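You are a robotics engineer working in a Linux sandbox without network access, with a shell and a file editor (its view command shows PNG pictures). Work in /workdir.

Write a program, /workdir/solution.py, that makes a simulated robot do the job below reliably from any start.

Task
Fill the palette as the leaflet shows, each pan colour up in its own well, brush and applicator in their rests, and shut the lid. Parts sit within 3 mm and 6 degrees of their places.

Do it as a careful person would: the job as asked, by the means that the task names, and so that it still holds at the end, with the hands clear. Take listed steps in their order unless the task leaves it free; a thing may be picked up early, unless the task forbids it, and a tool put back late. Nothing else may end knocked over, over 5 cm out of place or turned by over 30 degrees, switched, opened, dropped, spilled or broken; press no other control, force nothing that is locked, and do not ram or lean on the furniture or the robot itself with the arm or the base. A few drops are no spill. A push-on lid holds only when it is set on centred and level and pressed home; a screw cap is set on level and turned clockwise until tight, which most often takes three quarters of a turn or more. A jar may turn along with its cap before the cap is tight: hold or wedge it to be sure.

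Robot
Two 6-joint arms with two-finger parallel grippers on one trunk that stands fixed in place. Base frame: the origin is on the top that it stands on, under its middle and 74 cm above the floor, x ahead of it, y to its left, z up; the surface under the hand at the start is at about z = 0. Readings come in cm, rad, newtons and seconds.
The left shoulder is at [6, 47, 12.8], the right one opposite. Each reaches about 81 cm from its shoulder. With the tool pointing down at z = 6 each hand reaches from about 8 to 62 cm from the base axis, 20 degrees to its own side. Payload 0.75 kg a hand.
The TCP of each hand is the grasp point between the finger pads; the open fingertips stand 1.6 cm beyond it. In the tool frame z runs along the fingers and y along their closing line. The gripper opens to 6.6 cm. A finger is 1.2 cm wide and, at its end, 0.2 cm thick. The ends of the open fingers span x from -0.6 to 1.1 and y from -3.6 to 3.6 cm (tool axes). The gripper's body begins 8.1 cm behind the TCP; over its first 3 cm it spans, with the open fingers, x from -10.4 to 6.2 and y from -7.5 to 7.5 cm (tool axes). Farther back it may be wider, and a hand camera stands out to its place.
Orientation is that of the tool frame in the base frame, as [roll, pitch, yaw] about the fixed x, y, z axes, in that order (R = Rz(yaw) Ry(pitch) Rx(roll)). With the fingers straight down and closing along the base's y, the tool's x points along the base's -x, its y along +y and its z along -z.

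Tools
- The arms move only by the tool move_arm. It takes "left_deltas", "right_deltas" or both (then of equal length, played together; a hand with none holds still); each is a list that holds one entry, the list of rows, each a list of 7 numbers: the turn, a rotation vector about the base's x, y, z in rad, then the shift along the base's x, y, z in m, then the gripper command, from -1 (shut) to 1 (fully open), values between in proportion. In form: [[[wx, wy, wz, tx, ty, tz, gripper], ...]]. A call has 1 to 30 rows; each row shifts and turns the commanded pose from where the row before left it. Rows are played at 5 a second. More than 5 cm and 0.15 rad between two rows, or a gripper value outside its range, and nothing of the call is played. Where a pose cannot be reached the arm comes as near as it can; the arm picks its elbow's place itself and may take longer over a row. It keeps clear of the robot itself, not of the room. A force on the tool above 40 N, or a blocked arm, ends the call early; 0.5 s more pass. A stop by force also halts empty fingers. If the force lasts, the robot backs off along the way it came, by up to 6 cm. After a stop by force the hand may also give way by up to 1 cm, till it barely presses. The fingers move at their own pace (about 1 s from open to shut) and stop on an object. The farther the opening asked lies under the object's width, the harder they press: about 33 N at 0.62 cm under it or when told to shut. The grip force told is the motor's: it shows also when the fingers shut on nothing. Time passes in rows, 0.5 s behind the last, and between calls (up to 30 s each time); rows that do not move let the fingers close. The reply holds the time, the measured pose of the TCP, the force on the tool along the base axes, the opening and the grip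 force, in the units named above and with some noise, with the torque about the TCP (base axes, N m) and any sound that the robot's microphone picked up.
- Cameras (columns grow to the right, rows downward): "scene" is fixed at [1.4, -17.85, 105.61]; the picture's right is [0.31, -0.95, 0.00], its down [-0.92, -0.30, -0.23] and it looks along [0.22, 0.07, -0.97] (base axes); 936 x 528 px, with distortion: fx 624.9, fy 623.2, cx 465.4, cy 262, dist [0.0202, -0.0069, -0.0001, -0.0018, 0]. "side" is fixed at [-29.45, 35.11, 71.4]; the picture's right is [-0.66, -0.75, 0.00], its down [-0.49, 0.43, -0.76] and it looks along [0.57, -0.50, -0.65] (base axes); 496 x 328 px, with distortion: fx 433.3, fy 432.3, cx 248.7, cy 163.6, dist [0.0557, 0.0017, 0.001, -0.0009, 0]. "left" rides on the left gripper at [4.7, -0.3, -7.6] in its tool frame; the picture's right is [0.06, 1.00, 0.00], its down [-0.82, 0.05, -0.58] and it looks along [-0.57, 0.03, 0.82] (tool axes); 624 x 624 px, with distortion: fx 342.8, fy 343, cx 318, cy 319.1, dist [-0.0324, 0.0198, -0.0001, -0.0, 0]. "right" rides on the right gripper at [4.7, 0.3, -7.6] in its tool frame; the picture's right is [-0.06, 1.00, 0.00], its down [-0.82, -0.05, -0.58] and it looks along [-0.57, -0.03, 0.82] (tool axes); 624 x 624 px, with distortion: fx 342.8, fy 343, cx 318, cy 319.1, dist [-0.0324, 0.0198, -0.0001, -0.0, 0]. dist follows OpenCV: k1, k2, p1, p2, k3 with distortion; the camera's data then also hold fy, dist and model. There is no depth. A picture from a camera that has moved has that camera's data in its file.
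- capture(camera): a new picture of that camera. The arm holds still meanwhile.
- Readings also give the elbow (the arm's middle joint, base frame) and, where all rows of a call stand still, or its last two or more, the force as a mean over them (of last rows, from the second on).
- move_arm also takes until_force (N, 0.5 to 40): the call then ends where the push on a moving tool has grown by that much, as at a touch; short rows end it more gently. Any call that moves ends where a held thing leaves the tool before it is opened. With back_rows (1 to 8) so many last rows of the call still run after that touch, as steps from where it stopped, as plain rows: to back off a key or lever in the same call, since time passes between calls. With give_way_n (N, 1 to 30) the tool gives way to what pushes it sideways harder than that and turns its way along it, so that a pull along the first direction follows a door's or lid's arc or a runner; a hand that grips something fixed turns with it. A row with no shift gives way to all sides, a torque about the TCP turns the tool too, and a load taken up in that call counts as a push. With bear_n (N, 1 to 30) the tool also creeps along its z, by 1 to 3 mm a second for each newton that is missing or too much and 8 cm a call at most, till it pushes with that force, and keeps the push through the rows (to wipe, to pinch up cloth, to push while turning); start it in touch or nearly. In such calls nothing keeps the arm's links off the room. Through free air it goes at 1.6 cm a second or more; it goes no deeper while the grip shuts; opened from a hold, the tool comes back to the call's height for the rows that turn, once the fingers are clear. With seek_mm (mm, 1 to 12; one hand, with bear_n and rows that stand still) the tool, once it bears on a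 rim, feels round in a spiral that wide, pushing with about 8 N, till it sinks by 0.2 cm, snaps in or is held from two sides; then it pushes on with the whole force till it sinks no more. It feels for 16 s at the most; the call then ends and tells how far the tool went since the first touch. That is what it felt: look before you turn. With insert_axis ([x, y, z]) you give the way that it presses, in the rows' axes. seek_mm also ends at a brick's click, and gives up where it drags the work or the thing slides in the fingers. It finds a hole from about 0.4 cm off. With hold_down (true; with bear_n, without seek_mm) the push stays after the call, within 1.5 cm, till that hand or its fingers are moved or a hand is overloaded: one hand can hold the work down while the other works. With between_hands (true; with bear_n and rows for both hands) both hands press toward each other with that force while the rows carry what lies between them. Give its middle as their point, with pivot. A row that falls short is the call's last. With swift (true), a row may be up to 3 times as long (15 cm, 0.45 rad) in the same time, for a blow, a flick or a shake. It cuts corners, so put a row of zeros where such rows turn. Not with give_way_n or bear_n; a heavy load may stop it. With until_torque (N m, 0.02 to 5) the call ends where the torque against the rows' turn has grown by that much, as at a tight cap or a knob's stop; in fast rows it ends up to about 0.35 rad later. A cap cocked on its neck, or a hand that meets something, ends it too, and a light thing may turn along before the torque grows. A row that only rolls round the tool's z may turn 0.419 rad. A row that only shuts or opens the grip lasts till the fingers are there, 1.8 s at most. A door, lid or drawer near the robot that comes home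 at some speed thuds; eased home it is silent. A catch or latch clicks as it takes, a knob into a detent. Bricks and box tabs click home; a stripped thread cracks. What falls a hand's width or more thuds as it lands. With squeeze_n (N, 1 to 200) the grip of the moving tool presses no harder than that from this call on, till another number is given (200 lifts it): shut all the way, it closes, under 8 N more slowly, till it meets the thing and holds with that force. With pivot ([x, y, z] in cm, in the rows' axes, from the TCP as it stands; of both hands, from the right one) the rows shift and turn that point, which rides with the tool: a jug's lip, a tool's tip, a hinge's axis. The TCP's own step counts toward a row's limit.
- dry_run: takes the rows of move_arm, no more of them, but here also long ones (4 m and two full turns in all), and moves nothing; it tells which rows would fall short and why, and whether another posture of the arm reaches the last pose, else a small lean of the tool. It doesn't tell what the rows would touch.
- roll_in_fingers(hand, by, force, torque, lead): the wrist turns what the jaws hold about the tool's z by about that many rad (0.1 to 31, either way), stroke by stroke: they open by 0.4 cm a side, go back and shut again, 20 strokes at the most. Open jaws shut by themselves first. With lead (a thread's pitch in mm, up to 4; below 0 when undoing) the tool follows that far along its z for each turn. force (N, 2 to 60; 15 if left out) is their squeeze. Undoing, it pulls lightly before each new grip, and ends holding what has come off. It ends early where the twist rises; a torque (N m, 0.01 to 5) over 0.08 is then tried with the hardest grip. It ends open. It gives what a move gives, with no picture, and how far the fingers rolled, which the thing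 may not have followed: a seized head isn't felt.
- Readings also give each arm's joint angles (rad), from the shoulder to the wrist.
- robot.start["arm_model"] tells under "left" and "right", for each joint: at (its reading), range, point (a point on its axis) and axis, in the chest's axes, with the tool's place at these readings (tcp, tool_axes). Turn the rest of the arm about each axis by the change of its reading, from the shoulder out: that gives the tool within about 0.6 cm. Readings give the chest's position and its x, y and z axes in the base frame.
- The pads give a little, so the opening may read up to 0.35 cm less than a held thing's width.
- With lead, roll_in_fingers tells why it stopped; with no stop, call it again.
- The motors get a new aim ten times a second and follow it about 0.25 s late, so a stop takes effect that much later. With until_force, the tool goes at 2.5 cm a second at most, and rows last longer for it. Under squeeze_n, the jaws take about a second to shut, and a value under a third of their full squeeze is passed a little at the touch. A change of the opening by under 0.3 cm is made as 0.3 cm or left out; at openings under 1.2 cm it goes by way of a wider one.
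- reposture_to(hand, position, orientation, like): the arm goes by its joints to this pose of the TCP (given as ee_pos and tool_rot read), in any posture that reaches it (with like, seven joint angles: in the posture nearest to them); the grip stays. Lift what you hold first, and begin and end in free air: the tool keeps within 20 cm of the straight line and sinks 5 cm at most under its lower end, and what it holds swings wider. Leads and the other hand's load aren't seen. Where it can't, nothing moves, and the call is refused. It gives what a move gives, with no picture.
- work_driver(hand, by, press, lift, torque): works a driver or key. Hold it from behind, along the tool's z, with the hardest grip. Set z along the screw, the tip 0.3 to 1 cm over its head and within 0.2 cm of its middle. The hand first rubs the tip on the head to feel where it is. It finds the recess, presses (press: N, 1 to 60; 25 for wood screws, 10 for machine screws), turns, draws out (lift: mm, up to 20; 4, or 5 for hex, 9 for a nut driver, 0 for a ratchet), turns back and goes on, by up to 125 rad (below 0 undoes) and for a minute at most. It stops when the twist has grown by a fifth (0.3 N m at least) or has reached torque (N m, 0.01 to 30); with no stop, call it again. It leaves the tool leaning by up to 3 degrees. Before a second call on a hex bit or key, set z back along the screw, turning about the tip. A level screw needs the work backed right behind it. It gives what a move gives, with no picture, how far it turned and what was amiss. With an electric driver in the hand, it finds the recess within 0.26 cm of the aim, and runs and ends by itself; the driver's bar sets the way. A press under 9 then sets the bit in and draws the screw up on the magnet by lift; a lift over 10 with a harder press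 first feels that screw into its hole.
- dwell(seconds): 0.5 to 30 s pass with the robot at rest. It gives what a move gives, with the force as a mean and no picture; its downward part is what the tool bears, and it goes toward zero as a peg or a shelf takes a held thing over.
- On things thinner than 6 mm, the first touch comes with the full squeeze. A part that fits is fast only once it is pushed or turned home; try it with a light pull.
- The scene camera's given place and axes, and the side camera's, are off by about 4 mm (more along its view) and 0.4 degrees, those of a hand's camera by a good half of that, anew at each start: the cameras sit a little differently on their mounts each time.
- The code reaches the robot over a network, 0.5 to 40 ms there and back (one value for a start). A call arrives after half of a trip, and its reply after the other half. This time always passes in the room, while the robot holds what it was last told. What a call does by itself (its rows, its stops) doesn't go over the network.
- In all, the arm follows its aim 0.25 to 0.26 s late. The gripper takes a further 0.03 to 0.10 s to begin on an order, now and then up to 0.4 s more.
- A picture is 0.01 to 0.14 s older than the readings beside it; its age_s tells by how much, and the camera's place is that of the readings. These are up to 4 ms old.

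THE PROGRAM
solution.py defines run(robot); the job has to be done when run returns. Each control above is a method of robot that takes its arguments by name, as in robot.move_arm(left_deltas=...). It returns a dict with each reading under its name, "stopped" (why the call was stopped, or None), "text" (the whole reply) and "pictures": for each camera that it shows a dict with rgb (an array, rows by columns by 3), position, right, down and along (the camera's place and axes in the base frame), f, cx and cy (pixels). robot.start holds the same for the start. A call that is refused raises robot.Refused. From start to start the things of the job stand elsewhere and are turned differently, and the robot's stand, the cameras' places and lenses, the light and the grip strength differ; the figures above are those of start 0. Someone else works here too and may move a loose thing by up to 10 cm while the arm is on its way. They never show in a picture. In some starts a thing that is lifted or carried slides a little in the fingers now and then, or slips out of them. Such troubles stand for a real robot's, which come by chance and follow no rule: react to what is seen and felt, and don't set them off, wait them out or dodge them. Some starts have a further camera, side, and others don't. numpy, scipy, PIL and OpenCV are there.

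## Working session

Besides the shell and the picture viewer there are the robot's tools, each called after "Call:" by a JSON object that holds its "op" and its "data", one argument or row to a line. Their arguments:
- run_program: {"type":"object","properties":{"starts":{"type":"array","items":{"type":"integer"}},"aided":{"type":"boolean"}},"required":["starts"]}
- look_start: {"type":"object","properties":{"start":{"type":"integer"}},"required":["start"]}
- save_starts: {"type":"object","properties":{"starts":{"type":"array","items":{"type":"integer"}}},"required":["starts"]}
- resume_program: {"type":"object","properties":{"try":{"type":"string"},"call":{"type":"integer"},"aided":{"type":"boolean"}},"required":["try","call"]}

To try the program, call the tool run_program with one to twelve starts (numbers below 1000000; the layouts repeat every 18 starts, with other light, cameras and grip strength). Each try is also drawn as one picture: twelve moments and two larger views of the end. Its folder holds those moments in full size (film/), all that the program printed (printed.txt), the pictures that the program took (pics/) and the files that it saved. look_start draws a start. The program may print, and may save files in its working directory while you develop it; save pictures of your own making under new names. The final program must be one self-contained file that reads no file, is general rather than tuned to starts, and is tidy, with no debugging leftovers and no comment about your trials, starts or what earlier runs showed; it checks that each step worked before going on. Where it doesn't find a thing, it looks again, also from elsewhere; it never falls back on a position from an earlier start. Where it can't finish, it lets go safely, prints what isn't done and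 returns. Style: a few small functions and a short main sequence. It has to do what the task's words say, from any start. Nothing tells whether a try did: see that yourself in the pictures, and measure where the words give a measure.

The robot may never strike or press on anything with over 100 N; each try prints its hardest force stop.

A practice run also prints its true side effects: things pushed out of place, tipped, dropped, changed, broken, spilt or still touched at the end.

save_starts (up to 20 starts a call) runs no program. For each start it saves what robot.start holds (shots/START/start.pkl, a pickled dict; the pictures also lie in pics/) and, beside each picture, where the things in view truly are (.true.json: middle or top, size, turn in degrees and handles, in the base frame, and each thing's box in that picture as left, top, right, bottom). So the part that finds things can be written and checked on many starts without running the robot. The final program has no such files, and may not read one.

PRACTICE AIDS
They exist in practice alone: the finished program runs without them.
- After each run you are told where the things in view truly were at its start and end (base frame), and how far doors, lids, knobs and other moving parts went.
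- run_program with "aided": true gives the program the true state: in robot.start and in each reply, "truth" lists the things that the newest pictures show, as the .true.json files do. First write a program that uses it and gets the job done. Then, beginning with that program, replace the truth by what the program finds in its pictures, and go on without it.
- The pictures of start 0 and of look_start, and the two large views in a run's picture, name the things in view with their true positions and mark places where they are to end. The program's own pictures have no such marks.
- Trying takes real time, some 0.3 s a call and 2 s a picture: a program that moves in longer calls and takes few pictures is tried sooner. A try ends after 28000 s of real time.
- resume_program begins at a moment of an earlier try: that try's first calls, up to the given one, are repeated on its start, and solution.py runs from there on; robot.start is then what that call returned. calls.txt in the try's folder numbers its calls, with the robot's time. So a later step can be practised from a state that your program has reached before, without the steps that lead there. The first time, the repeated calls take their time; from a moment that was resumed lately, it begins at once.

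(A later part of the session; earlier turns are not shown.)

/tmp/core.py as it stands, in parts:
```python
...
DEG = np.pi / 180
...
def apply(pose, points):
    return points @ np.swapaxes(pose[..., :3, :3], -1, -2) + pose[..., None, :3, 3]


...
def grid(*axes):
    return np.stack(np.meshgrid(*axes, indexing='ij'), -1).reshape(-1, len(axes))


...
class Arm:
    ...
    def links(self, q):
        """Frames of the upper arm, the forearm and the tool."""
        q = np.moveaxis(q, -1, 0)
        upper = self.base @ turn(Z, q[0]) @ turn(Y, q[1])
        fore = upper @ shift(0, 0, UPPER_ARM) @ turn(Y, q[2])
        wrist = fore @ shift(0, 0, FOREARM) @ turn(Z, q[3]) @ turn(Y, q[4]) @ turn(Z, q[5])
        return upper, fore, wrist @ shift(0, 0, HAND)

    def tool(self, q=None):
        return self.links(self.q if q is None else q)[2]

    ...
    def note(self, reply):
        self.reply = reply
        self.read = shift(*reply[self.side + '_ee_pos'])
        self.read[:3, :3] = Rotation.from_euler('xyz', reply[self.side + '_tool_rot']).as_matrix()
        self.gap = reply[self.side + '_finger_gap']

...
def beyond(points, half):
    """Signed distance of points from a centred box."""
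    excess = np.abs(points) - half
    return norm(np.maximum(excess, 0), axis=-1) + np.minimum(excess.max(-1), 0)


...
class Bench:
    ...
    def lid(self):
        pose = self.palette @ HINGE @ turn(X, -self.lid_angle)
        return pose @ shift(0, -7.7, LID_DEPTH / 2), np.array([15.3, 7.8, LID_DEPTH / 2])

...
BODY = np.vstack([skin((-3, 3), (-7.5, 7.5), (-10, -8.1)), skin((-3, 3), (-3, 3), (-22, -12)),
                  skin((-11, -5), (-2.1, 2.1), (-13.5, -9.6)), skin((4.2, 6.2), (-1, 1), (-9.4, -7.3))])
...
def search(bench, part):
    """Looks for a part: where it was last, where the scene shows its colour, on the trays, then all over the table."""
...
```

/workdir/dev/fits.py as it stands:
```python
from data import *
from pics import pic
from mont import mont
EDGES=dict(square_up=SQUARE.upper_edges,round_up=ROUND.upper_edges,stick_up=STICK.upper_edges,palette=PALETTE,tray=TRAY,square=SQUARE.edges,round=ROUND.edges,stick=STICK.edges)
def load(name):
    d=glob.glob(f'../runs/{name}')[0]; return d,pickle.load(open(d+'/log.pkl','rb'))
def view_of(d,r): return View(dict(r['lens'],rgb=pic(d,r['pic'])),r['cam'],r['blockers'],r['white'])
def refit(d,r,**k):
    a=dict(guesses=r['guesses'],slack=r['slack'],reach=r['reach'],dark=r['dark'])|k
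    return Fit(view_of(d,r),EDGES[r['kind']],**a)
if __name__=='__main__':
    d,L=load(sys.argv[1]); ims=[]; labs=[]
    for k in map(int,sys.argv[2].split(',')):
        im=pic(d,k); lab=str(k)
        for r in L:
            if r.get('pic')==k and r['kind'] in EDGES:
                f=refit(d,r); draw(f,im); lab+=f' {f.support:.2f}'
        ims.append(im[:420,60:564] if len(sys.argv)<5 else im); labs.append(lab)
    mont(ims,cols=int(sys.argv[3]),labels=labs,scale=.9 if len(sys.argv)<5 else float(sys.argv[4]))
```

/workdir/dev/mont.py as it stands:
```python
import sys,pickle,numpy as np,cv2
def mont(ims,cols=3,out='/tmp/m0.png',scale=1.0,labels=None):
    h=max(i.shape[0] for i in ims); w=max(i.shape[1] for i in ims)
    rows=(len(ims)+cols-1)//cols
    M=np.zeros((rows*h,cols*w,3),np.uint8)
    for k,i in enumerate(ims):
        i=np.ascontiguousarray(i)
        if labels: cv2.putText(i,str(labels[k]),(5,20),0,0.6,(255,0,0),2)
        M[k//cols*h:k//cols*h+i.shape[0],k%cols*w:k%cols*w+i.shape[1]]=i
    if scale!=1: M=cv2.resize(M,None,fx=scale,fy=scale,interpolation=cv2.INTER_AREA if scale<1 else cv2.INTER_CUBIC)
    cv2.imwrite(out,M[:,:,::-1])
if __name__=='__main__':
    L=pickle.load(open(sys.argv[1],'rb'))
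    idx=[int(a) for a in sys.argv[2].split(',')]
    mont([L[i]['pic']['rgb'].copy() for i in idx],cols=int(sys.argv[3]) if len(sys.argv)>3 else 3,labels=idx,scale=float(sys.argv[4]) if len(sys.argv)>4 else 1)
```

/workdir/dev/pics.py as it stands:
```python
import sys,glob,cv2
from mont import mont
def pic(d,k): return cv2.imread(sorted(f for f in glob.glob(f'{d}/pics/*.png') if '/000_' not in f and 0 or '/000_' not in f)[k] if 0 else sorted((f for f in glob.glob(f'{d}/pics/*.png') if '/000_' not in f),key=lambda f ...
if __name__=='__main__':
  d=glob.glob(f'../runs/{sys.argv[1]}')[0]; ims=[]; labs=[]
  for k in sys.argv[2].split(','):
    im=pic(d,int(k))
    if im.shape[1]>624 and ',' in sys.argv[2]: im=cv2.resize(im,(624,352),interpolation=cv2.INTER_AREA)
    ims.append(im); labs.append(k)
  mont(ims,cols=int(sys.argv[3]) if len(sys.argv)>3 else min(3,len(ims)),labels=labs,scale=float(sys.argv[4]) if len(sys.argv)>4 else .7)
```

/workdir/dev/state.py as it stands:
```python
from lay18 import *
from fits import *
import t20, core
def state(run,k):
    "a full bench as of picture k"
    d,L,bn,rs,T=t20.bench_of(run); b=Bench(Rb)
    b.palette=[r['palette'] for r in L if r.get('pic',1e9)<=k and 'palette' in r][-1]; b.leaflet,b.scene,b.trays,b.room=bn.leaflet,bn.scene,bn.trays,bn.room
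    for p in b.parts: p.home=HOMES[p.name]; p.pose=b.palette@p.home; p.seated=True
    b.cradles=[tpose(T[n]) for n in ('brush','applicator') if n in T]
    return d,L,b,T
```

Call:
{"op": "run_program", "data": {
  "starts": [71,72,73,74,75,76,77,78],
  "aided": true
}}

```text
start 71: the program ran to its end; ended at 797 s after 438 calls; force stops 0; side effects: none; picture: runs/032_start71/film.png
truly, at the start (base frame, cm): cream colour palette middle [27.8, -21.3, 1.2], turned 10.0 degrees; square colour pan middle [31.0, -44.5, 1.1], turned -90.0 degrees; square colour pan middle [30.5, 9.1, 1.1], turned -87.0 degrees; square colour pan middle [36.4, -41.9, 1.1], turned -115.0 degrees; square colour pan middle [29.7, 21.5, 1.1], turned -87.0 degrees; square colour pan middle [39.5, 9.6, 1.1], turned -87.0 degrees; square colour pan middle [43.6, -43.9, 1.1], turned -18.0 degrees; square colour pan middle [28.2, -37.4, 1.1], turned -144.0 degrees; square colour pan middle [38.7, 22.0, 1.1], turned -87.0 degrees; square colour pan middle [30.1, 15.3, 1.1], turned -87.0 degrees; square colour pan middle [40.0, -50.7, 1.1], turned -90.0 degrees; round blusher pan middle [31.0, -50.7, 1.1], turned -90.0 degrees; round blusher pan middle [39.1, 15.8, 1.1], turned -87.0 degrees; lip brush middle [24.1, -44.5, 1.4], turned -90.0 degrees; sponge applicator middle [23.2, 14.9, 1.4], turned -87.0 degrees; folded pyjama top middle [32.5, 42.2, 3.1], turned -90.0 degrees
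truly, at the end (base frame, cm): cream colour palette middle [27.4, -21.6, 1.2], turned 11.0 degrees; square colour pan middle [14.9, -19.4, 1.7], turned -169.0 degrees; square colour pan middle [19.4, -18.6, 1.7], turned 11.0 degrees; square colour pan middle [23.9, -17.8, 1.7], turned 11.0 degrees; square colour pan middle [28.4, -16.8, 1.7], turned 11.0 degrees; square colour pan middle [32.9, -16.0, 1.7], turned 101.0 degrees; square colour pan middle [15.7, -24.1, 1.7], turned -79.0 degrees; square colour pan middle [20.2, -23.2, 1.7], turned -169.0 degrees; square colour pan middle [24.8, -22.4, 1.7], turned -79.0 degrees; square colour pan middle [29.3, -21.6, 1.7], turned -79.0 degrees; square colour pan middle [33.8, -20.7, 1.7], turned -79.0 degrees; round blusher pan middle [38.1, -14.9, 1.7], turned 117.0 degrees; round blusher pan middle [39.1, -20.2, 1.7], turned 121.0 degrees; lip brush middle [21.5, -27.8, 2.0], turned -170.0 degrees; sponge applicator middle [35.4, -25.3, 2.0], turned -170.0 degrees; folded pyjama top middle [32.5, 42.2, 3.1], turned -90.0 degrees
truly, parts that move: palette lid turns from 0 (shut) to 120 (open) degrees: 118.7 at the start, -0 to 120 on the way, -0 at the end

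start 72: the program ran to its end; ended at 858 s after 451 calls; force stops 0; side effects: none; picture: runs/032_start72/film.png
truly, at the start (base frame, cm): cream colour palette middle [25.5, -12.2, 1.2], turned 8.0 degrees; square colour pan middle [34.3, -44.6, 1.1], turned 129.0 degrees; square colour pan middle [30.2, 9.7, 1.1], turned -88.0 degrees; square colour pan middle [39.9, -40.2, 1.1], turned -5.0 degrees; square colour pan middle [29.8, 22.1, 1.1], turned -88.0 degrees; square colour pan middle [39.2, 10.0, 1.1], turned -88.0 degrees; square colour pan middle [23.5, -30.6, 0.7], turned 30.0 degrees; square colour pan middle [28.8, -30.8, 0.7], turned -47.0 degrees; square colour pan middle [38.8, 22.4, 1.1], turned -88.0 degrees; square colour pan middle [30.0, 15.9, 1.1], turned -88.0 degrees; square colour pan middle [40.5, -51.3, 1.1], turned -91.0 degrees; round blusher pan middle [31.5, -51.1, 1.1], turned -91.0 degrees; round blusher pan middle [39.0, 16.2, 1.1], turned -88.0 degrees; lip brush middle [24.6, -44.7, 1.4], turned -91.0 degrees; sponge applicator middle [23.0, 15.7, 1.4], turned -88.0 degrees; palette lid middle [23.8, 0.0, 7.7], turned to 118.7 degrees (shut 0.0, open 120.0)
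truly, at the end (base frame, cm): cream colour palette middle [25.3, -11.8, 1.2], turned 10.0 degrees; square colour pan middle [12.7, -9.5, 1.7], turned -80.0 degrees; square colour pan middle [17.2, -8.7, 1.7], turned -80.0 degrees; square colour pan middle [21.8, -7.9, 1.7], turned -170.0 degrees; square colour pan middle [26.3, -7.1, 1.7], turned 100.0 degrees; square colour pan middle [30.8, -6.3, 1.7], turned -170.0 degrees; square colour pan middle [13.6, -14.2, 1.7], turned -80.0 degrees; square colour pan middle [18.1, -13.4, 1.7], turned -80.0 degrees; square colour pan middle [22.5, -12.6, 1.7], turned 100.0 degrees; square colour pan middle [27.1, -11.8, 1.7], turned -170.0 degrees; square colour pan middle [31.6, -11.1, 1.7], turned 10.0 degrees; round blusher pan middle [36.0, -5.3, 1.7], turned 113.0 degrees; round blusher pan middle [37.0, -10.5, 1.7], turned -77.0 degrees; lip brush middle [19.4, -17.9, 2.0], turned -170.0 degrees; sponge applicator middle [33.0, -15.5, 2.0], turned -170.0 degrees; folded pyjama top middle [32.5, 42.2, 3.1], turned -90.0 degrees
truly, parts that move: palette lid turns from 0 (shut) to 120 (open) degrees: 118.7 at the start, -0 to 120 on the way, -0 at the end

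start 73: the program ran to its end; ended at 708 s after 374 calls; force stops 0; side effects: none; picture: runs/032_start73/film.png
truly, at the start (base frame, cm): cream colour palette middle [26.4, -16.6, 1.2], turned -175.0 degrees; square colour pan middle [32.7, -41.6, 1.1], turned -45.0 degrees; square colour pan middle [30.9, 8.4, 1.1], turned -90.0 degrees; square colour pan middle [40.0, -38.3, 1.1], turned -90.0 degrees; square colour pan middle [30.7, 20.8, 1.1], turned -90.0 degrees; square colour pan middle [39.9, 8.5, 1.1], turned -90.0 degrees; square colour pan middle [40.0, -44.5, 1.1], turned -90.0 degrees; square colour pan middle [27.8, -36.9, 1.1], turned -89.0 degrees; square colour pan middle [39.7, 20.9, 1.1], turned -90.0 degrees; square colour pan middle [30.8, 14.6, 1.1], turned -90.0 degrees; square colour pan middle [40.0, -50.7, 1.1], turned -90.0 degrees; round blusher pan middle [31.0, -50.7, 1.1], turned -90.0 degrees; round blusher pan middle [39.8, 14.7, 1.1], turned -90.0 degrees; lip brush middle [24.1, -44.5, 1.4], turned -90.0 degrees; sponge applicator middle [23.9, 14.6, 1.4], turned -90.0 degrees; palette lid middle [27.4, -28.8, 7.7], turned to 118.7 degrees (shut 0.0, open 120.0)
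truly, at the end (base frame, cm): cream colour palette middle [26.1, -16.9, 1.2], turned -175.0 degrees; square colour pan middle [38.5, -20.3, 1.7], turned 95.0 degrees; square colour pan middle [33.9, -20.7, 1.7], turned 95.0 degrees; square colour pan middle [29.3, -21.1, 1.7], turned 95.0 degrees; square colour pan middle [24.8, -21.5, 1.7], turned -85.0 degrees; square colour pan middle [20.2, -21.9, 1.7], turned 95.0 degrees; square colour pan middle [38.1, -15.5, 1.7], turned 5.0 degrees; square colour pan middle [33.5, -15.9, 1.7], turned 95.0 degrees; square colour pan middle [28.9, -16.3, 1.7], turned 95.0 degrees; square colour pan middle [24.4, -16.7, 1.7], turned 5.0 degrees; square colour pan middle [19.8, -17.1, 1.7], turned 5.0 degrees; round blusher pan middle [14.9, -22.4, 1.7], turned -24.0 degrees; round blusher pan middle [14.4, -17.1, 1.7], turned 157.0 degrees; lip brush middle [32.8, -11.3, 2.0], turned 5.0 degrees; sponge applicator middle [18.6, -12.5, 2.0], turned -175.0 degrees; folded pyjama top middle [32.5, 42.2, 3.1], turned -90.0 degrees
truly, parts that move: palette lid turns from 0 (shut) to 120 (open) degrees: 118.7 at the start, -0 to 120 on the way, -0 at the end

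start 74: the program ran to its end; ended at 702 s after 364 calls; force stops 0; side effects: none; picture: runs/032_start74/film.png
truly, at the start (base frame, cm): cream colour palette middle [23.2, -8.6, 1.2], turned -161.0 degrees; square colour pan middle [32.1, -39.7, 1.1], turned -13.0 degrees; square colour pan middle [29.6, 15.1, 1.1], turned -94.0 degrees; square colour pan middle [42.1, -33.5, 1.1], turned 131.0 degrees; square colour pan middle [30.5, 27.5, 1.1], turned -94.0 degrees; square colour pan middle [38.6, 14.5, 1.1], turned -94.0 degrees; square colour pan middle [39.2, -38.8, 1.1], turned -90.0 degrees; square colour pan middle [31.3, -32.7, 1.1], turned 46.0 degrees; square colour pan middle [39.5, 26.8, 1.1], turned -94.0 degrees; square colour pan middle [30.1, 21.3, 1.1], turned -94.0 degrees; square colour pan middle [39.2, -45.0, 1.1], turned -90.0 degrees; round blusher pan middle [30.2, -45.0, 1.1], turned -90.0 degrees; round blusher pan middle [39.1, 20.6, 1.1], turned -94.0 degrees; lip brush middle [23.3, -38.8, 1.4], turned -90.0 degrees; sponge applicator middle [23.2, 21.9, 1.4], turned -94.0 degrees; palette lid middle [27.3, -20.2, 7.7], turned to 118.7 degrees (shut 0.0, open 120.0)
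truly, at the end (base frame, cm): cream colour palette middle [22.9, -7.7, 1.2], turned -161.0 degrees; square colour pan middle [35.7, -8.0, 1.7], turned -71.0 degrees; square colour pan middle [31.3, -9.5, 1.7], turned 19.0 degrees; square colour pan middle [27.1, -11.0, 1.7], turned -71.0 degrees; square colour pan middle [22.7, -12.6, 1.7], turned 109.0 degrees; square colour pan middle [18.3, -14.1, 1.7], turned 109.0 degrees; square colour pan middle [34.2, -3.5, 1.7], turned 19.0 degrees; square colour pan middle [29.8, -4.9, 1.7], turned -161.0 degrees; square colour pan middle [25.5, -6.5, 1.7], turned 109.0 degrees; square colour pan middle [21.1, -8.0, 1.7], turned 19.0 degrees; square colour pan middle [16.8, -9.5, 1.7], turned -71.0 degrees; round blusher pan middle [13.4, -15.9, 1.7], turned -55.0 degrees; round blusher pan middle [11.6, -10.9, 1.7], turned 119.0 degrees; lip brush middle [27.9, -0.7, 2.0], turned -161.0 degrees; sponge applicator middle [14.7, -5.3, 2.1], turned 19.0 degrees; folded pyjama top middle [32.5, 47.2, 3.1], turned -90.0 degrees
truly, parts that move: palette lid turns from 0 (shut) to 120 (open) degrees: 118.7 at the start, -0 to 120 on the way, -0 at the end

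start 75: the program ran to its end; ended at 910 s after 459 calls; force stops 0; side effects: none; picture: runs/032_start75/film.png
truly, at the start (base frame, cm): cream colour palette middle [26.2, -10.1, 1.2], turned 14.0 degrees; square colour pan middle [37.2, -44.5, 1.1], turned -70.0 degrees; square colour pan middle [30.4, 8.6, 1.1], turned -92.0 degrees; square colour pan middle [20.1, -29.2, 0.7], turned 126.0 degrees; square colour pan middle [30.8, 21.0, 1.1], turned -92.0 degrees; square colour pan middle [39.4, 8.2, 1.1], turned -92.0 degrees; square colour pan middle [30.3, -39.5, 1.1], turned 105.0 degrees; square colour pan middle [38.3, -35.9, 1.1], turned -91.0 degrees; square colour pan middle [39.8, 20.6, 1.1], turned -92.0 degrees; square colour pan middle [30.6, 14.8, 1.1], turned -92.0 degrees; square colour pan middle [40.0, -50.7, 1.1], turned -90.0 degrees; round blusher pan middle [31.0, -50.7, 1.1], turned -90.0 degrees; round blusher pan middle [39.6, 14.4, 1.1], turned -92.0 degrees; lip brush middle [24.1, -44.5, 1.4], turned -90.0 degrees; sponge applicator middle [23.7, 15.0, 1.4], turned -92.0 degrees; palette lid middle [23.4, 1.8, 7.7], turned to 118.7 degrees (shut 0.0, open 120.0)
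truly, at the end (base frame, cm): cream colour palette middle [25.7, -10.8, 1.2], turned 11.0 degrees; square colour pan middle [13.1, -8.8, 1.7], turned 101.0 degrees; square colour pan middle [17.6, -7.9, 1.7], turned -169.0 degrees; square colour pan middle [22.1, -7.0, 1.7], turned 11.0 degrees; square colour pan middle [26.6, -6.1, 1.7], turned 102.0 degrees; square colour pan middle [31.1, -5.1, 1.7], turned -169.0 degrees; square colour pan middle [14.1, -13.5, 1.7], turned 101.0 degrees; square colour pan middle [18.6, -12.6, 1.7], turned 11.0 degrees; square colour pan middle [23.0, -11.7, 1.7], turned 101.0 degrees; square colour pan middle [27.5, -10.7, 1.7], turned -79.0 degrees; square colour pan middle [32.1, -9.8, 1.7], turned -79.0 degrees; round blusher pan middle [36.3, -4.0, 1.7], turned 178.0 degrees; round blusher pan middle [37.4, -9.2, 1.7], turned 10.0 degrees; lip brush middle [19.7, -17.1, 2.0], turned -169.0 degrees; sponge applicator middle [33.7, -14.3, 2.0], turned -169.0 degrees; folded pyjama top middle [32.5, 42.2, 3.1], turned -90.0 degrees
truly, parts that move: palette lid turns from 0 (shut) to 120 (open) degrees: 118.7 at the start, -0 to 120 on the way, -0 at the end

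start 76: the program ran to its end; ended at 742 s after 399 calls; force stops 0; side effects: none; picture: runs/032_start76/film.png
truly, at the start (base frame, cm): cream colour palette middle [35.1, -15.4, 1.2], turned -97.0 degrees; square colour pan middle [44.1, -42.5, 1.1], turned 82.0 degrees; square colour pan middle [31.1, 9.8, 1.1], turned -90.0 degrees; square colour pan middle [42.4, -35.2, 1.1], turned 95.0 degrees; square colour pan middle [31.2, 22.2, 1.1], turned -90.0 degrees; square colour pan middle [40.1, 9.7, 1.1], turned -90.0 degrees; square colour pan middle [36.1, -38.8, 1.1], turned 38.0 degrees; square colour pan middle [30.6, -37.6, 1.1], turned -90.0 degrees; square colour pan middle [40.2, 22.1, 1.1], turned -90.0 degrees; square colour pan middle [31.2, 16.0, 1.1], turned -90.0 degrees; square colour pan middle [39.6, -50.0, 1.1], turned -90.0 degrees; round blusher pan middle [30.6, -50.0, 1.1], turned -90.0 degrees; round blusher pan middle [40.2, 15.9, 1.1], turned -90.0 degrees; lip brush middle [23.7, -43.8, 1.4], turned -90.0 degrees; sponge applicator middle [24.2, 16.0, 1.4], turned -90.0 degrees; left pan tray middle [33.7, 16.0, 0.9], turned -90.0 degrees
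truly, at the end (base frame, cm): cream colour palette middle [34.7, -15.0, 1.2], turned -97.0 degrees; square colour pan middle [40.6, -3.6, 1.7], turned 83.0 degrees; square colour pan middle [40.1, -8.2, 1.7], turned 173.0 degrees; square colour pan middle [39.6, -12.8, 1.7], turned 83.0 degrees; square colour pan middle [39.0, -17.3, 1.7], turned 83.0 degrees; square colour pan middle [38.4, -21.9, 1.7], turned 173.0 degrees; square colour pan middle [35.9, -3.0, 1.7], turned -7.0 degrees; square colour pan middle [35.3, -7.6, 1.7], turned -7.0 degrees; square colour pan middle [34.8, -12.2, 1.7], turned 83.0 degrees; square colour pan middle [34.3, -16.7, 1.7], turned 173.0 degrees; square colour pan middle [33.6, -21.3, 1.7], turned -7.0 degrees; round blusher pan middle [37.8, -27.2, 1.7], turned 39.0 degrees; round blusher pan middle [32.6, -26.5, 1.7], turned -121.0 degrees; lip brush middle [30.6, -7.3, 2.0], turned -97.0 degrees; sponge applicator middle [29.0, -21.3, 2.0], turned -97.0 degrees; folded pyjama top middle [32.5, 42.2, 3.1], turned -90.0 degrees
truly, parts that move: palette lid turns from 0 (shut) to 120 (open) degrees: 118.4 at the start, -0 to 120 on the way, -0 at the end

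start 77: the program ran to its end; ended at 813 s after 426 calls; force stops 0; side effects: none; picture: runs/032_start77/film.png
truly, at the start (base frame, cm): cream colour palette middle [27.4, -18.5, 1.2], turned 168.0 degrees; square colour pan middle [31.4, -41.0, 1.1], turned -177.0 degrees; square colour pan middle [31.6, 8.0, 1.1], turned -87.0 degrees; square colour pan middle [45.2, -32.1, 0.7], turned -99.0 degrees; square colour pan middle [30.9, 20.4, 1.1], turned -87.0 degrees; square colour pan middle [40.6, 8.6, 1.1], turned -87.0 degrees; square colour pan middle [42.3, -41.4, 1.1], turned -117.0 degrees; square colour pan middle [36.4, -38.5, 1.1], turned -27.0 degrees; square colour pan middle [39.9, 20.9, 1.1], turned -87.0 degrees; square colour pan middle [31.3, 14.2, 1.1], turned -87.0 degrees; square colour pan middle [41.3, -51.4, 1.1], turned -91.0 degrees; round blusher pan middle [32.3, -51.3, 1.1], turned -91.0 degrees; round blusher pan middle [40.3, 14.8, 1.1], turned -87.0 degrees; lip brush middle [25.4, -45.1, 1.4], turned -91.0 degrees; sponge applicator middle [24.3, 13.8, 1.4], turned -87.0 degrees; folded pyjama top middle [32.5, 42.2, 3.1], turned -90.0 degrees
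truly, at the end (base frame, cm): cream colour palette middle [27.0, -18.9, 1.2], turned 169.0 degrees; square colour pan middle [38.0, -25.6, 1.7], turned -11.0 degrees; square colour pan middle [33.4, -24.7, 1.7], turned 79.0 degrees; square colour pan middle [28.9, -23.8, 1.7], turned -101.0 degrees; square colour pan middle [24.4, -23.0, 1.7], turned 79.0 degrees; square colour pan middle [19.9, -22.1, 1.7], turned 169.0 degrees; square colour pan middle [38.8, -20.8, 1.7], turned 79.0 degrees; square colour pan middle [34.3, -20.0, 1.7], turned 169.0 degrees; square colour pan middle [29.8, -19.1, 1.7], turned 169.0 degrees; square colour pan middle [25.3, -18.3, 1.7], turned 169.0 degrees; square colour pan middle [20.8, -17.4, 1.7], turned -101.0 degrees; round blusher pan middle [14.6, -21.3, 1.7], turned 17.0 degrees; round blusher pan middle [15.6, -16.1, 1.7], turned 177.0 degrees; lip brush middle [34.9, -15.3, 2.0], turned 169.0 degrees; sponge applicator middle [21.2, -12.7, 2.0], turned -11.0 degrees; folded pyjama top middle [32.5, 42.2, 3.1], turned -90.0 degrees
truly, parts that move: palette lid turns from 0 (shut) to 120 (open) degrees: 118.7 at the start, -0 to 120 on the way, -0 at the end

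start 78: the program ran to its end; ended at 1500 s after 639 calls; force stops 0; side effects: none; picture: runs/032_start78/film.png
truly, at the start (base frame, cm): cream colour palette middle [25.4, -10.9, 1.2], turned -2.0 degrees; square colour pan middle [28.7, -44.3, 1.1], turned 60.0 degrees; square colour pan middle [31.0, 8.3, 1.1], turned -90.0 degrees; square colour pan middle [40.2, -38.9, 1.1], turned -93.0 degrees; square colour pan middle [31.0, 20.7, 1.1], turned -90.0 degrees; square colour pan middle [40.0, 8.3, 1.1], turned -90.0 degrees; square colour pan middle [20.5, -28.7, 0.7], turned 71.0 degrees; square colour pan middle [39.0, -44.8, 1.1], turned 33.0 degrees; square colour pan middle [40.0, 20.7, 1.1], turned -90.0 degrees; square colour pan middle [31.0, 14.5, 1.1], turned -90.0 degrees; square colour pan middle [39.6, -51.3, 1.1], turned -93.0 degrees; round blusher pan middle [30.6, -50.9, 1.1], turned -93.0 degrees; round blusher pan middle [40.0, 14.5, 1.1], turned -90.0 degrees; lip brush middle [24.0, -44.3, 1.4], turned -93.0 degrees; sponge applicator middle [24.1, 14.5, 1.4], turned -90.0 degrees; palette lid middle [25.9, 1.4, 7.7], turned to 118.7 degrees (shut 0.0, open 120.0)
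truly, at the end (base frame, cm): cream colour palette middle [25.2, -10.8, 1.2], turned -2.0 degrees; square colour pan middle [13.4, -5.8, 1.7], turned 87.0 degrees; square colour pan middle [18.1, -6.0, 1.7], turned -92.0 degrees; square colour pan middle [22.6, -6.2, 1.7], turned 88.0 degrees; square colour pan middle [27.2, -6.4, 1.7], turned 88.0 degrees; square colour pan middle [31.8, -6.5, 1.7], turned 178.0 degrees; square colour pan middle [13.2, -10.6, 1.7], turned -3.0 degrees; square colour pan middle [17.9, -10.8, 1.7], turned 88.0 degrees; square colour pan middle [22.5, -11.0, 1.7], turned 88.0 degrees; square colour pan middle [27.1, -11.2, 1.7], turned -92.0 degrees; square colour pan middle [31.6, -11.3, 1.7], turned 88.0 degrees; round blusher pan middle [37.1, -6.6, 1.7], turned 114.0 degrees; round blusher pan middle [36.9, -11.9, 1.7], turned -106.0 degrees; lip brush middle [18.2, -15.5, 2.0], turned 178.0 degrees; sponge applicator middle [24.1, 14.5, 1.4], turned -90.0 degrees; left pan tray middle [33.5, 14.5, 0.9], turned -90.0 degrees
truly, parts that move: palette lid turns from 0 (shut) to 120 (open) degrees: 118.7 at the start, 100.6 to 120 on the way, 100.8 at the end
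the cream was no longer where it had been
the fingers missed the applicator
the fingers missed the applicator
no way was found to take the applicator to its place
the applicator was no longer where it had been
no way was found to take the applicator to its place
no way was found to take the applicator to its place
no way was found to take the applicator to its place
no way was found to take the applicator to its place
no way was found to take the applicator to its place
no way was found to take the applicator to its place
no way was found to take the applicator to its place
no way was found to take the applicator to its place
no way was found to take the applicator to its place
no way was found to take the applicator to its place
the applicator was not found
^^^^^^^^^^^^^^^^^^^^^^^^^^^^^^^^^^^^^^^^^^^^^^^^^
  File "solution.py", line 154, in play
    self.note(self.robot.move_arm(**{self.side + '_deltas': [rows[first:first + 30]]}, **options))
              ~~~~~~~~~~~~~~~~~~~^^^^^^^^^^^^^^^^^^^^^^^^^^^^^^^^^^^^^^^^^^^^^^^^^^^^^^^^^^^^^^^^
  File "solution.py", line 1609, in call
    raise KeyboardInterrupt('time guard')
KeyboardInterrupt: time guard
```

```bash
cd /workdir; grep -n -E "applicator|lid" runs/032_start78/note.txt | sed -n 1,200p | cut -c1-150 | uniq -f2 | head -50; n=$(grep -n "MOVE applicator" runs/032_start78/note.txt | head -1 | cut -d: -f1); grep -n -A8 -B8 "missed the applicator" runs/032_start78/note.txt | head -60 | cut -c1-170
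```

```text
1:p0     9s survey palette [ 25.6 -11. ] -3 lid 119
14:p12   103s found ['cream', 'gold', 'brown', 'green', 'blue', 'black', 'purple', 'red', 'teal', 'grey', 'pink', 'orange', 'brush', 'applicator']
20:p15   117s survey palette [ 25.25 -10.49] -2 lid 119
21:p16   124s found ['cream', 'gold', 'brown', 'green', 'blue', 'black', 'purple', 'red', 'teal', 'grey', 'pink', 'orange', 'brush', 'applicator']
215:p81   631s MOVE applicator left up tilt -40 cost inf home 1.3s
217:p81   631s MOVE applicator left up tilt -40 cost inf home 2.0s
219:p81   631s MOVE applicator left up tilt -10 cost 8.3 [14.   14.    0.45] 2.7s
221:p81   631s MOVE applicator right up tilt 20 cost 4.2 home 0.0s
223:p81   631s MOVE applicator right up tilt 20 cost 4.4 home 0.0s
225:p81   657s lid pushed 97 15.478145283084253
227:p81   657s MOVE applicator right up tilt 20 cost 4.2 home 0.0s
233:p83   677s    pick SETBACK the fingers missed the applicator
234:p84   683s survey palette [ 25.36 -10.  ] -1 lid 97
235:p85   692s found ['blue', 'applicator']
237:p85   692s MOVE applicator right up tilt 20 cost 4.2 home 0.0s
243:p87   713s    pick SETBACK the fingers missed the applicator
244:p88   719s survey palette [ 25.36 -10.  ] -1 lid 97
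247:p91   738s found ['blue', 'applicator']
250:p91   738s MOVE applicator left up tilt -40 cost inf home 0.0s
280:p100   815s survey palette [ 24.96 -10.13] -2 lid 97
282:p102   828s found ['applicator']
283:p102   828s MOVE applicator left up tilt 0 cost 18.1 [14.   12.    0.45] 1.4s
284:p102   828s MOVE applicator left up tilt -10 cost 17.3 [14.    8.    0.45] 1.4s
285:p102   828s MOVE applicator left up tilt 0 cost 18.1 [14.   12.    0.45] 1.4s
287:p103   841s    sight_part SETBACK the applicator was no longer where it had been
288:p103   841s    pick SETBACK the applicator was no longer where it had been
289:p104   845s survey palette [ 24.96 -10.13] -2 lid 97
291:p106   858s found ['applicator']
292:p106   858s MOVE applicator left up tilt -40 cost inf home 0.0s
296:p107   865s survey palette [ 24.96 -10.13] -2 lid 97
298:p109   878s found ['applicator']
299:p109   878s MOVE applicator left up tilt -40 cost inf home 0.0s
303:p110   885s survey palette [ 24.96 -10.13] -2 lid 97
305:p112   898s found ['applicator']
306:p112   898s MOVE applicator left up tilt -40 cost inf home 0.0s
310:p113   905s survey palette [ 24.96 -10.13] -2 lid 97
312:p115   918s found ['applicator']
313:p115   918s MOVE applicator left up tilt -40 cost inf home 0.0s
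317:p116   924s survey palette [ 24.96 -10.13] -2 lid 97
319:p118   938s found ['applicator']
320:p118   938s MOVE applicator left up tilt -40 cost inf home 0.0s
324:p119   944s survey palette [ 24.96 -10.13] -2 lid 97
335:p130  1023s found ['applicator']
336:p130  1023s MOVE applicator left up tilt -40 cost inf home 0.0s
340:p131  1029s survey palette [ 24.96 -10.13] -2 lid 97
342:p133  1042s found ['applicator']
343:p133  1042s MOVE applicator left up tilt -40 cost inf home 0.0s
347:p134  1047s survey palette [ 24.96 -10.13] -2 lid 97
349:p136  1061s found ['applicator']
350:p136  1061s MOVE applicator left up tilt -40 cost inf home 0.0s
225-p81   657s lid pushed 97 15.478145283084253
226-p81   657s MOVE blue left up tilt -10 cost 12.4 [10.  14.   0.7] 1.3s
227-p81   657s MOVE applicator right up tilt 20 cost 4.2 home 0.0s
228-p81   657s MOVE applicator right up tilt 20 cost 4.2 home 0.0s
229-p82   668s    sight sup 0.76/84 [-0.78  0.38 -0.09] tilt 9
230-p83   670s    sight sup 0.84/72 [-0.8   0.48 -0.15] tilt 9
231-p83   673s       reach err [0.28 0.3  0.74] F [2.4, 6.5, -0.2]
232-p83   674s       crept [0.76] F [1.8, 5.8, 2.1] shortfall [ -3.42  -4.78  13.7    0.83 -10.04  -6.75]
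233:p83   677s    pick SETBACK the fingers missed the applicator
234-p84   683s survey palette [ 25.36 -10.  ] -1 lid 97
235-p85   692s found ['blue', 'applicator']
236-p85   692s MOVE blue left up tilt -10 cost 12.4 [10.  14.   0.7] 1.3s
237-p85   692s MOVE applicator right up tilt 20 cost 4.2 home 0.0s
238-p85   692s MOVE applicator right up tilt 20 cost 4.2 home 0.0s
239-p86   704s    sight sup 0.82/89 [-0.76  0.42 -0.12] tilt 9
240-p87   706s    sight sup 0.86/84 [-0.77  0.49 -0.14] tilt 9
241-p87   708s       reach err [0.11 0.16 0.57] F [1.2, 4.6, 1.6]
242-p87   710s       crept [0.84] F [-0.2, 0.4, 2.7] shortfall [ -2.15  -8.23  20.04   0.46 -14.27  -4.44]
243:p87   713s    pick SETBACK the fingers missed the applicator
244-p88   719s survey palette [ 25.36 -10.  ] -1 lid 97
245-p89   727s found ['blue']
246-p90   733s found ['blue']
247-p91   738s found ['blue', 'applicator']
248-p91   738s MOVE blue left up tilt -10 cost 12.5 [10.  14.   0.7] 1.3s
249-p91   738s MOVE blue left up tilt -10 cost 12.5 [10.  14.   0.7] 1.3s
250-p91   738s MOVE applicator left up tilt -40 cost inf home 0.0s
251-p91   738s MOVE blue left up tilt -40 cost inf home 1.7s
```

```bash
cd /workdir; dev/pd fits.py 032_start78 82,83,87,91,102,103 3 0.75; ls runs/032_start78/film | head -20
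```

```text
00_0s.png
01_71s.png
02_131s.png
03_209s.png
04_331s.png
05_518s.png
06_757s.png
07_865s.png
08_944s.png
09_1066s.png
10_1263s.png
11_1500s.png
```

View /tmp/m0.png

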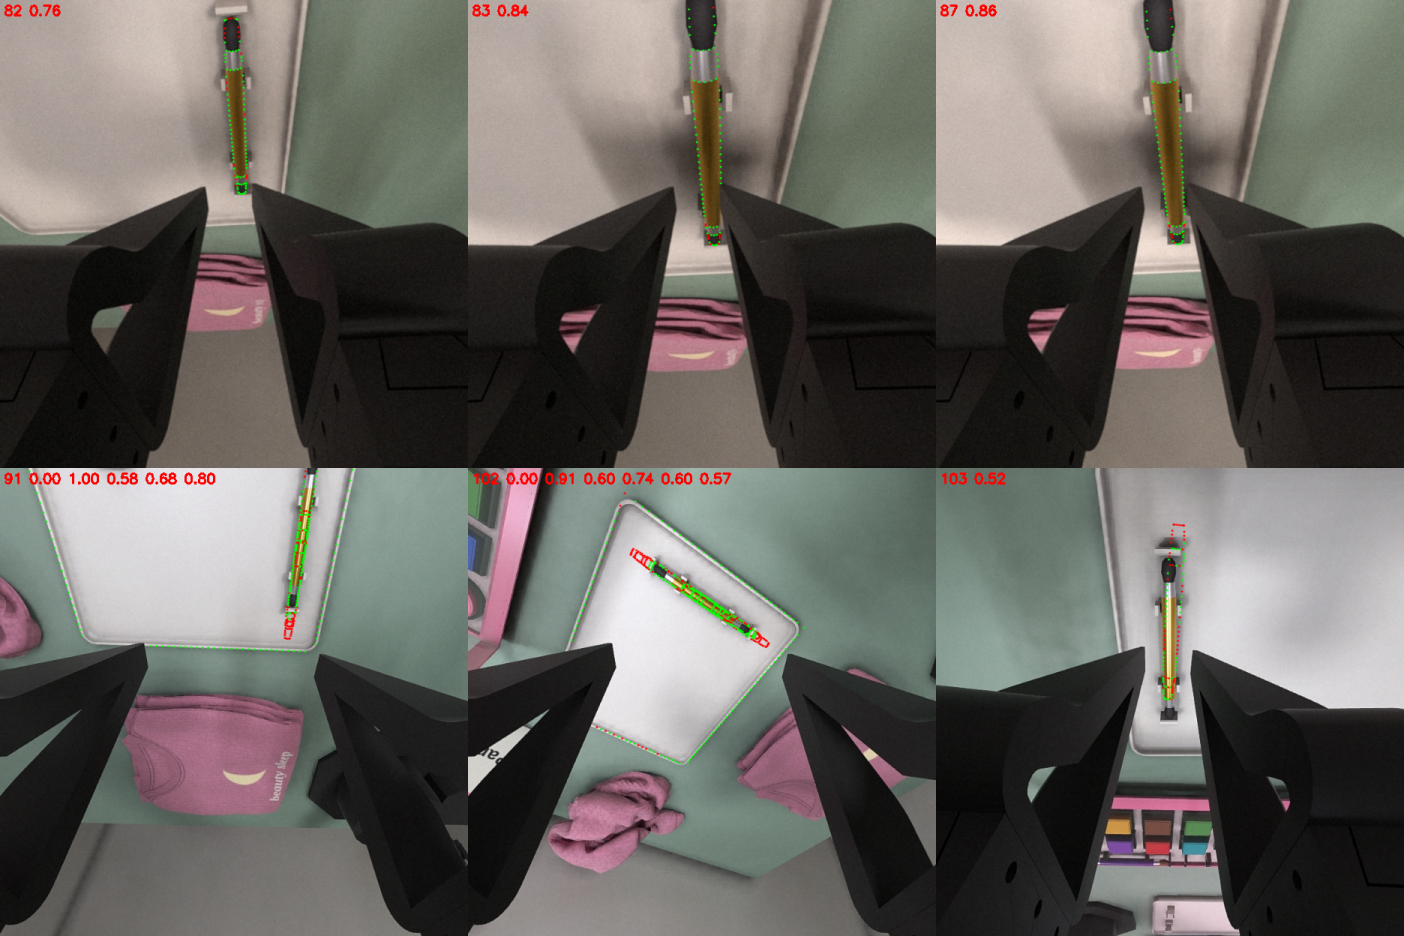

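```bash
cd /workdir; cat > dev/t57.py <<'E'
from state import *
d,L,b,T=state('032_start78',83)
M=[r for r in L if r['kind']=='move' and r['side']=='right']
arm=b.arms[1]
calls=[l for l in open(d+'/calls.txt') if 660<float(l.split()[1])<680]
lo,hi=int(calls[0].split()[0]),int(calls[-1].split()[0])
for ang in (97,101):
  b.lid_angle=ang*DEG; lid,half=b.lid()
  for r in M:
    if lo<=r['call']<=hi:
        q=r['q']; up,fo,tool=arm.links(q)
        fore=apply(fo,grid([0],[0],np.arange(0,31,1.))); hand=apply(tool,BODY); wr=apply(tool,grid([0],[0],np.arange(-20,-8,1.)))
        o=[beyond(apply(inv(lid),p),half) for p in (fore,hand,wr)]
        print(ang,r['call'],q,(r['path'][-1]-q)*1000,'fore %.1f @%d body %.1f %s axis %.1f'%(o[0].min(),o[0].argmin(),o[1].min(),BODY[o[1].argmin()],o[2].min()),r['force'])
print(arm.tool(q)[:3,3],fo[:3,3],fore[-1],apply(lid,grid([0],[-7.8],[-1,1])))
E
dev/pd t57.py
```

```text
97 341 [ 1.25  0.99  0.58  0.12  1.24 -0.36] [ -0.15   1.19  16.84   1.74 -10.46  -0.66] fore 12.3 @23 body 2.3 [ 6.2  1.  -9.4] axis 8.5 [0.6, 1.5, 1.2]
97 343 [ 1.26  1.16  0.47  0.12  1.19 -0.35] [  6.85 -24.18  49.12   0.96 -26.99   4.14] fore 6.6 @21 body 5.2 [ 6.2  1.  -9.4] axis 8.5 [-3.7, -13.4, -0.2]
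97 345 [ 1.26  1.15  0.5   0.12  1.16 -0.36] [  3.05 -10.83  21.49   2.1   -7.86   3.46] fore 6.6 @22 body 5.2 [ 6.2  1.  -9.4] axis 8.4 [5.7, 13.3, -0.5]
97 346 [ 1.26  1.15  0.51  0.12  1.14 -0.35] [  2.32  -4.75  31.24   2.15 -14.31  -0.61] fore 6.4 @22 body 5.3 [  3.   3. -16.] axis 8.3 [2.4, 6.5, -0.2]
97 349 [ 1.25  1.01  0.58  0.12  1.23 -0.36] [  2.9   -8.87  17.56  -0.35 -11.86   2.74] fore 11.7 @23 body 2.4 [ 6.2  1.  -9.4] axis 8.3 [2.3, 10.2, -0.4]
101 341 [ 1.25  0.99  0.58  0.12  1.24 -0.36] [ -0.15   1.19  16.84   1.74 -10.46  -0.66] fore 12.5 @24 body 1.4 [ 6.2  1.  -9.4] axis 7.6 [0.6, 1.5, 1.2]
101 343 [ 1.26  1.16  0.47  0.12  1.19 -0.35] [  6.85 -24.18  49.12   0.96 -26.99   4.14] fore 6.7 @22 body 4.4 [ 6.2  1.  -9.4] axis 7.6 [-3.7, -13.4, -0.2]
101 345 [ 1.26  1.15  0.5   0.12  1.16 -0.36] [  3.05 -10.83  21.49   2.1   -7.86   3.46] fore 6.7 @23 body 4.4 [  3.   3. -16.] axis 7.5 [5.7, 13.3, -0.5]
101 346 [ 1.26  1.15  0.51  0.12  1.14 -0.35] [  2.32  -4.75  31.24   2.15 -14.31  -0.61] fore 6.5 @23 body 4.4 [  3.   3. -16.] axis 7.4 [2.4, 6.5, -0.2]
101 349 [ 1.25  1.01  0.58  0.12  1.23 -0.36] [  2.9   -8.87  17.56  -0.35 -11.86   2.74] fore 11.8 @24 body 1.3 [ 6.2  1.  -9.4] axis 7.5 [2.3, 10.2, -0.4]
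[23.52 12.83  9.99] [ 14.16 -22.51  29.19] [23.65  5.95 28.75] [[25.54  0.47 17.  ]
 [25.56  2.44 16.62]]
```

```bash
cd /workdir; python - <<'E'
import glob,re,numpy as np
R=[]
for f in sorted(glob.glob('runs/03[0-2]*/note.txt')+glob.glob('runs/02[789]*/note.txt')):
    N=open(f).read().split('\n')
    for i,l in enumerate(N):
        m=re.search(r'crept \[(.*?)\] F \[(.*?)\]',l)
        if m:
            pre=re.search(r'reach err \[(.*?)\]',N[i-1])
            R.append((float(m[1]),[float(x) for x in m[2].split(',')],f[5:16],'missed' in N[i+1],pre and pre[1]))
a=np.array([r[0] for r in R]); print(len(a),np.percentile(a,[0,1,5,25,50,75,95,99,100]))
fz=np.array([r[1][2] for r in R]); print(np.percentile(fz[a<.2],[0,1,5,50,95,99,100]))
for r in sorted(R)[-22:]: print(r)
print([r for r in R if r[3] and r[0]<.3])
E
```

```text
667 [-0.26   -0.1668 -0.08   -0.02    0.02    0.06    0.18    0.5434  0.84  ]
[-1.     0.305  1.3    2.2    3.1    3.5    4.2  ]
(0.24, [0.4, 0.9, 3.6], '027_start53', False, '-0.03 -0.08 -0.04')
(0.25, [-0.3, 1.4, 2.0], '032_start73', False, '-0.15 -0.06 -0.35')
(0.25, [-0.1, 1.9, 2.3], '027_start43', False, '-0.08  0.04  0.22')
(0.25, [0.5, 2.0, 2.0], '027_start53', False, ' 0.05 -0.11 -0.05')
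(0.25, [3.8, 8.8, 0.0], '031_start69', False, ' 0.07  0.07 -0.  ')
(0.26, [3.9, 11.3, -0.6], '027_start43', False, '-0.11  0.02 -0.08')
(0.28, [2.2, 10.6, 0.3], '032_start78', False, '0.24 0.08 0.02')
(0.3, [-0.9, -4.1, 1.4], '027_start54', False, '-0.06 -0.19 -0.26')
(0.3, [4.1, 5.1, 0.4], '030_start63', False, '-0.06 -0.04 -0.17')
(0.32, [0.3, 1.8, 1.4], '027_start53', False, '0.1  0.01 0.51')
(0.33, [1.4, 2.9, 1.5], '030_start63', False, '-0.08  0.02 -0.12')
(0.34, [3.3, 13.0, -0.1], '028_start8/', False, '-0.13 -0.03 -0.26')
(0.37, [0.5, 4.6, 5.2], '028_start7/', False, '-0.08  0.02  0.17')
(0.5, [1.0, 0.3, 1.3], '027_start55', False, '-0.09 -0.08  0.07')
(0.54, [0.5, 1.4, 2.9], '032_start72', False, '-0.1  -0.01  0.14')
(0.55, [0.3, 0.9, 2.5], '031_start66', False, '0.06 0.01 0.35')
(0.57, [-0.8, -4.0, -0.1], '030_start60', True, '0.07 0.07 0.12')
(0.65, [0.2, -1.8, 7.4], '028_start7/', True, '-0.07  0.08  0.1 ')
(0.71, [0.9, 0.7, 0.8], '031_start69', True, '-0.09 -0.09  0.05')
(0.72, [0.4, 2.6, 6.6], '028_start7/', True, '-0.   -0.03  0.14')
(0.76, [1.8, 5.8, 2.1], '032_start78', True, '0.28 0.3  0.74')
(0.84, [-0.2, 0.4, 2.7], '032_start78', True, '0.11 0.16 0.57')
[(0.0, [0.5, 0.4, 2.3], '027_start55', True, '-0.06 -0.12 -0.16'), (-0.07, [0.6, 0.9, 2.1], '027_start55', True, '-0.04  0.01 -0.08'), (-0.18, [-0.7, -0.7, 2.1], '027_start55', True, ' 0.06 -0.    0.1 '), (-0.02, [0.6, 0.5, 2.6], '027_start56', True, ' 0.12 -0.04 -0.15'), (-0.06, [-0.1, 1.1, 2.8], '029_start7/', True, '-0.06  0.11 -0.1 '), (-0.03, [1.3, -0.5, 2.7], '029_start7/', True, '-0.15  0.   -0.31'), (0.1, [-0.8, 0.4, 2.6], '029_start7/', True, '-0.01  0.02 -0.1 '), (-0.05, [0.9, 1.6, 2.3], '031_start60', True, ' 0.08 -0.14 -0.01'), (0.04, [0.7, 0.9, 3.0], '031_start60', True, ' 0.04  0.05 -0.04')]
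```

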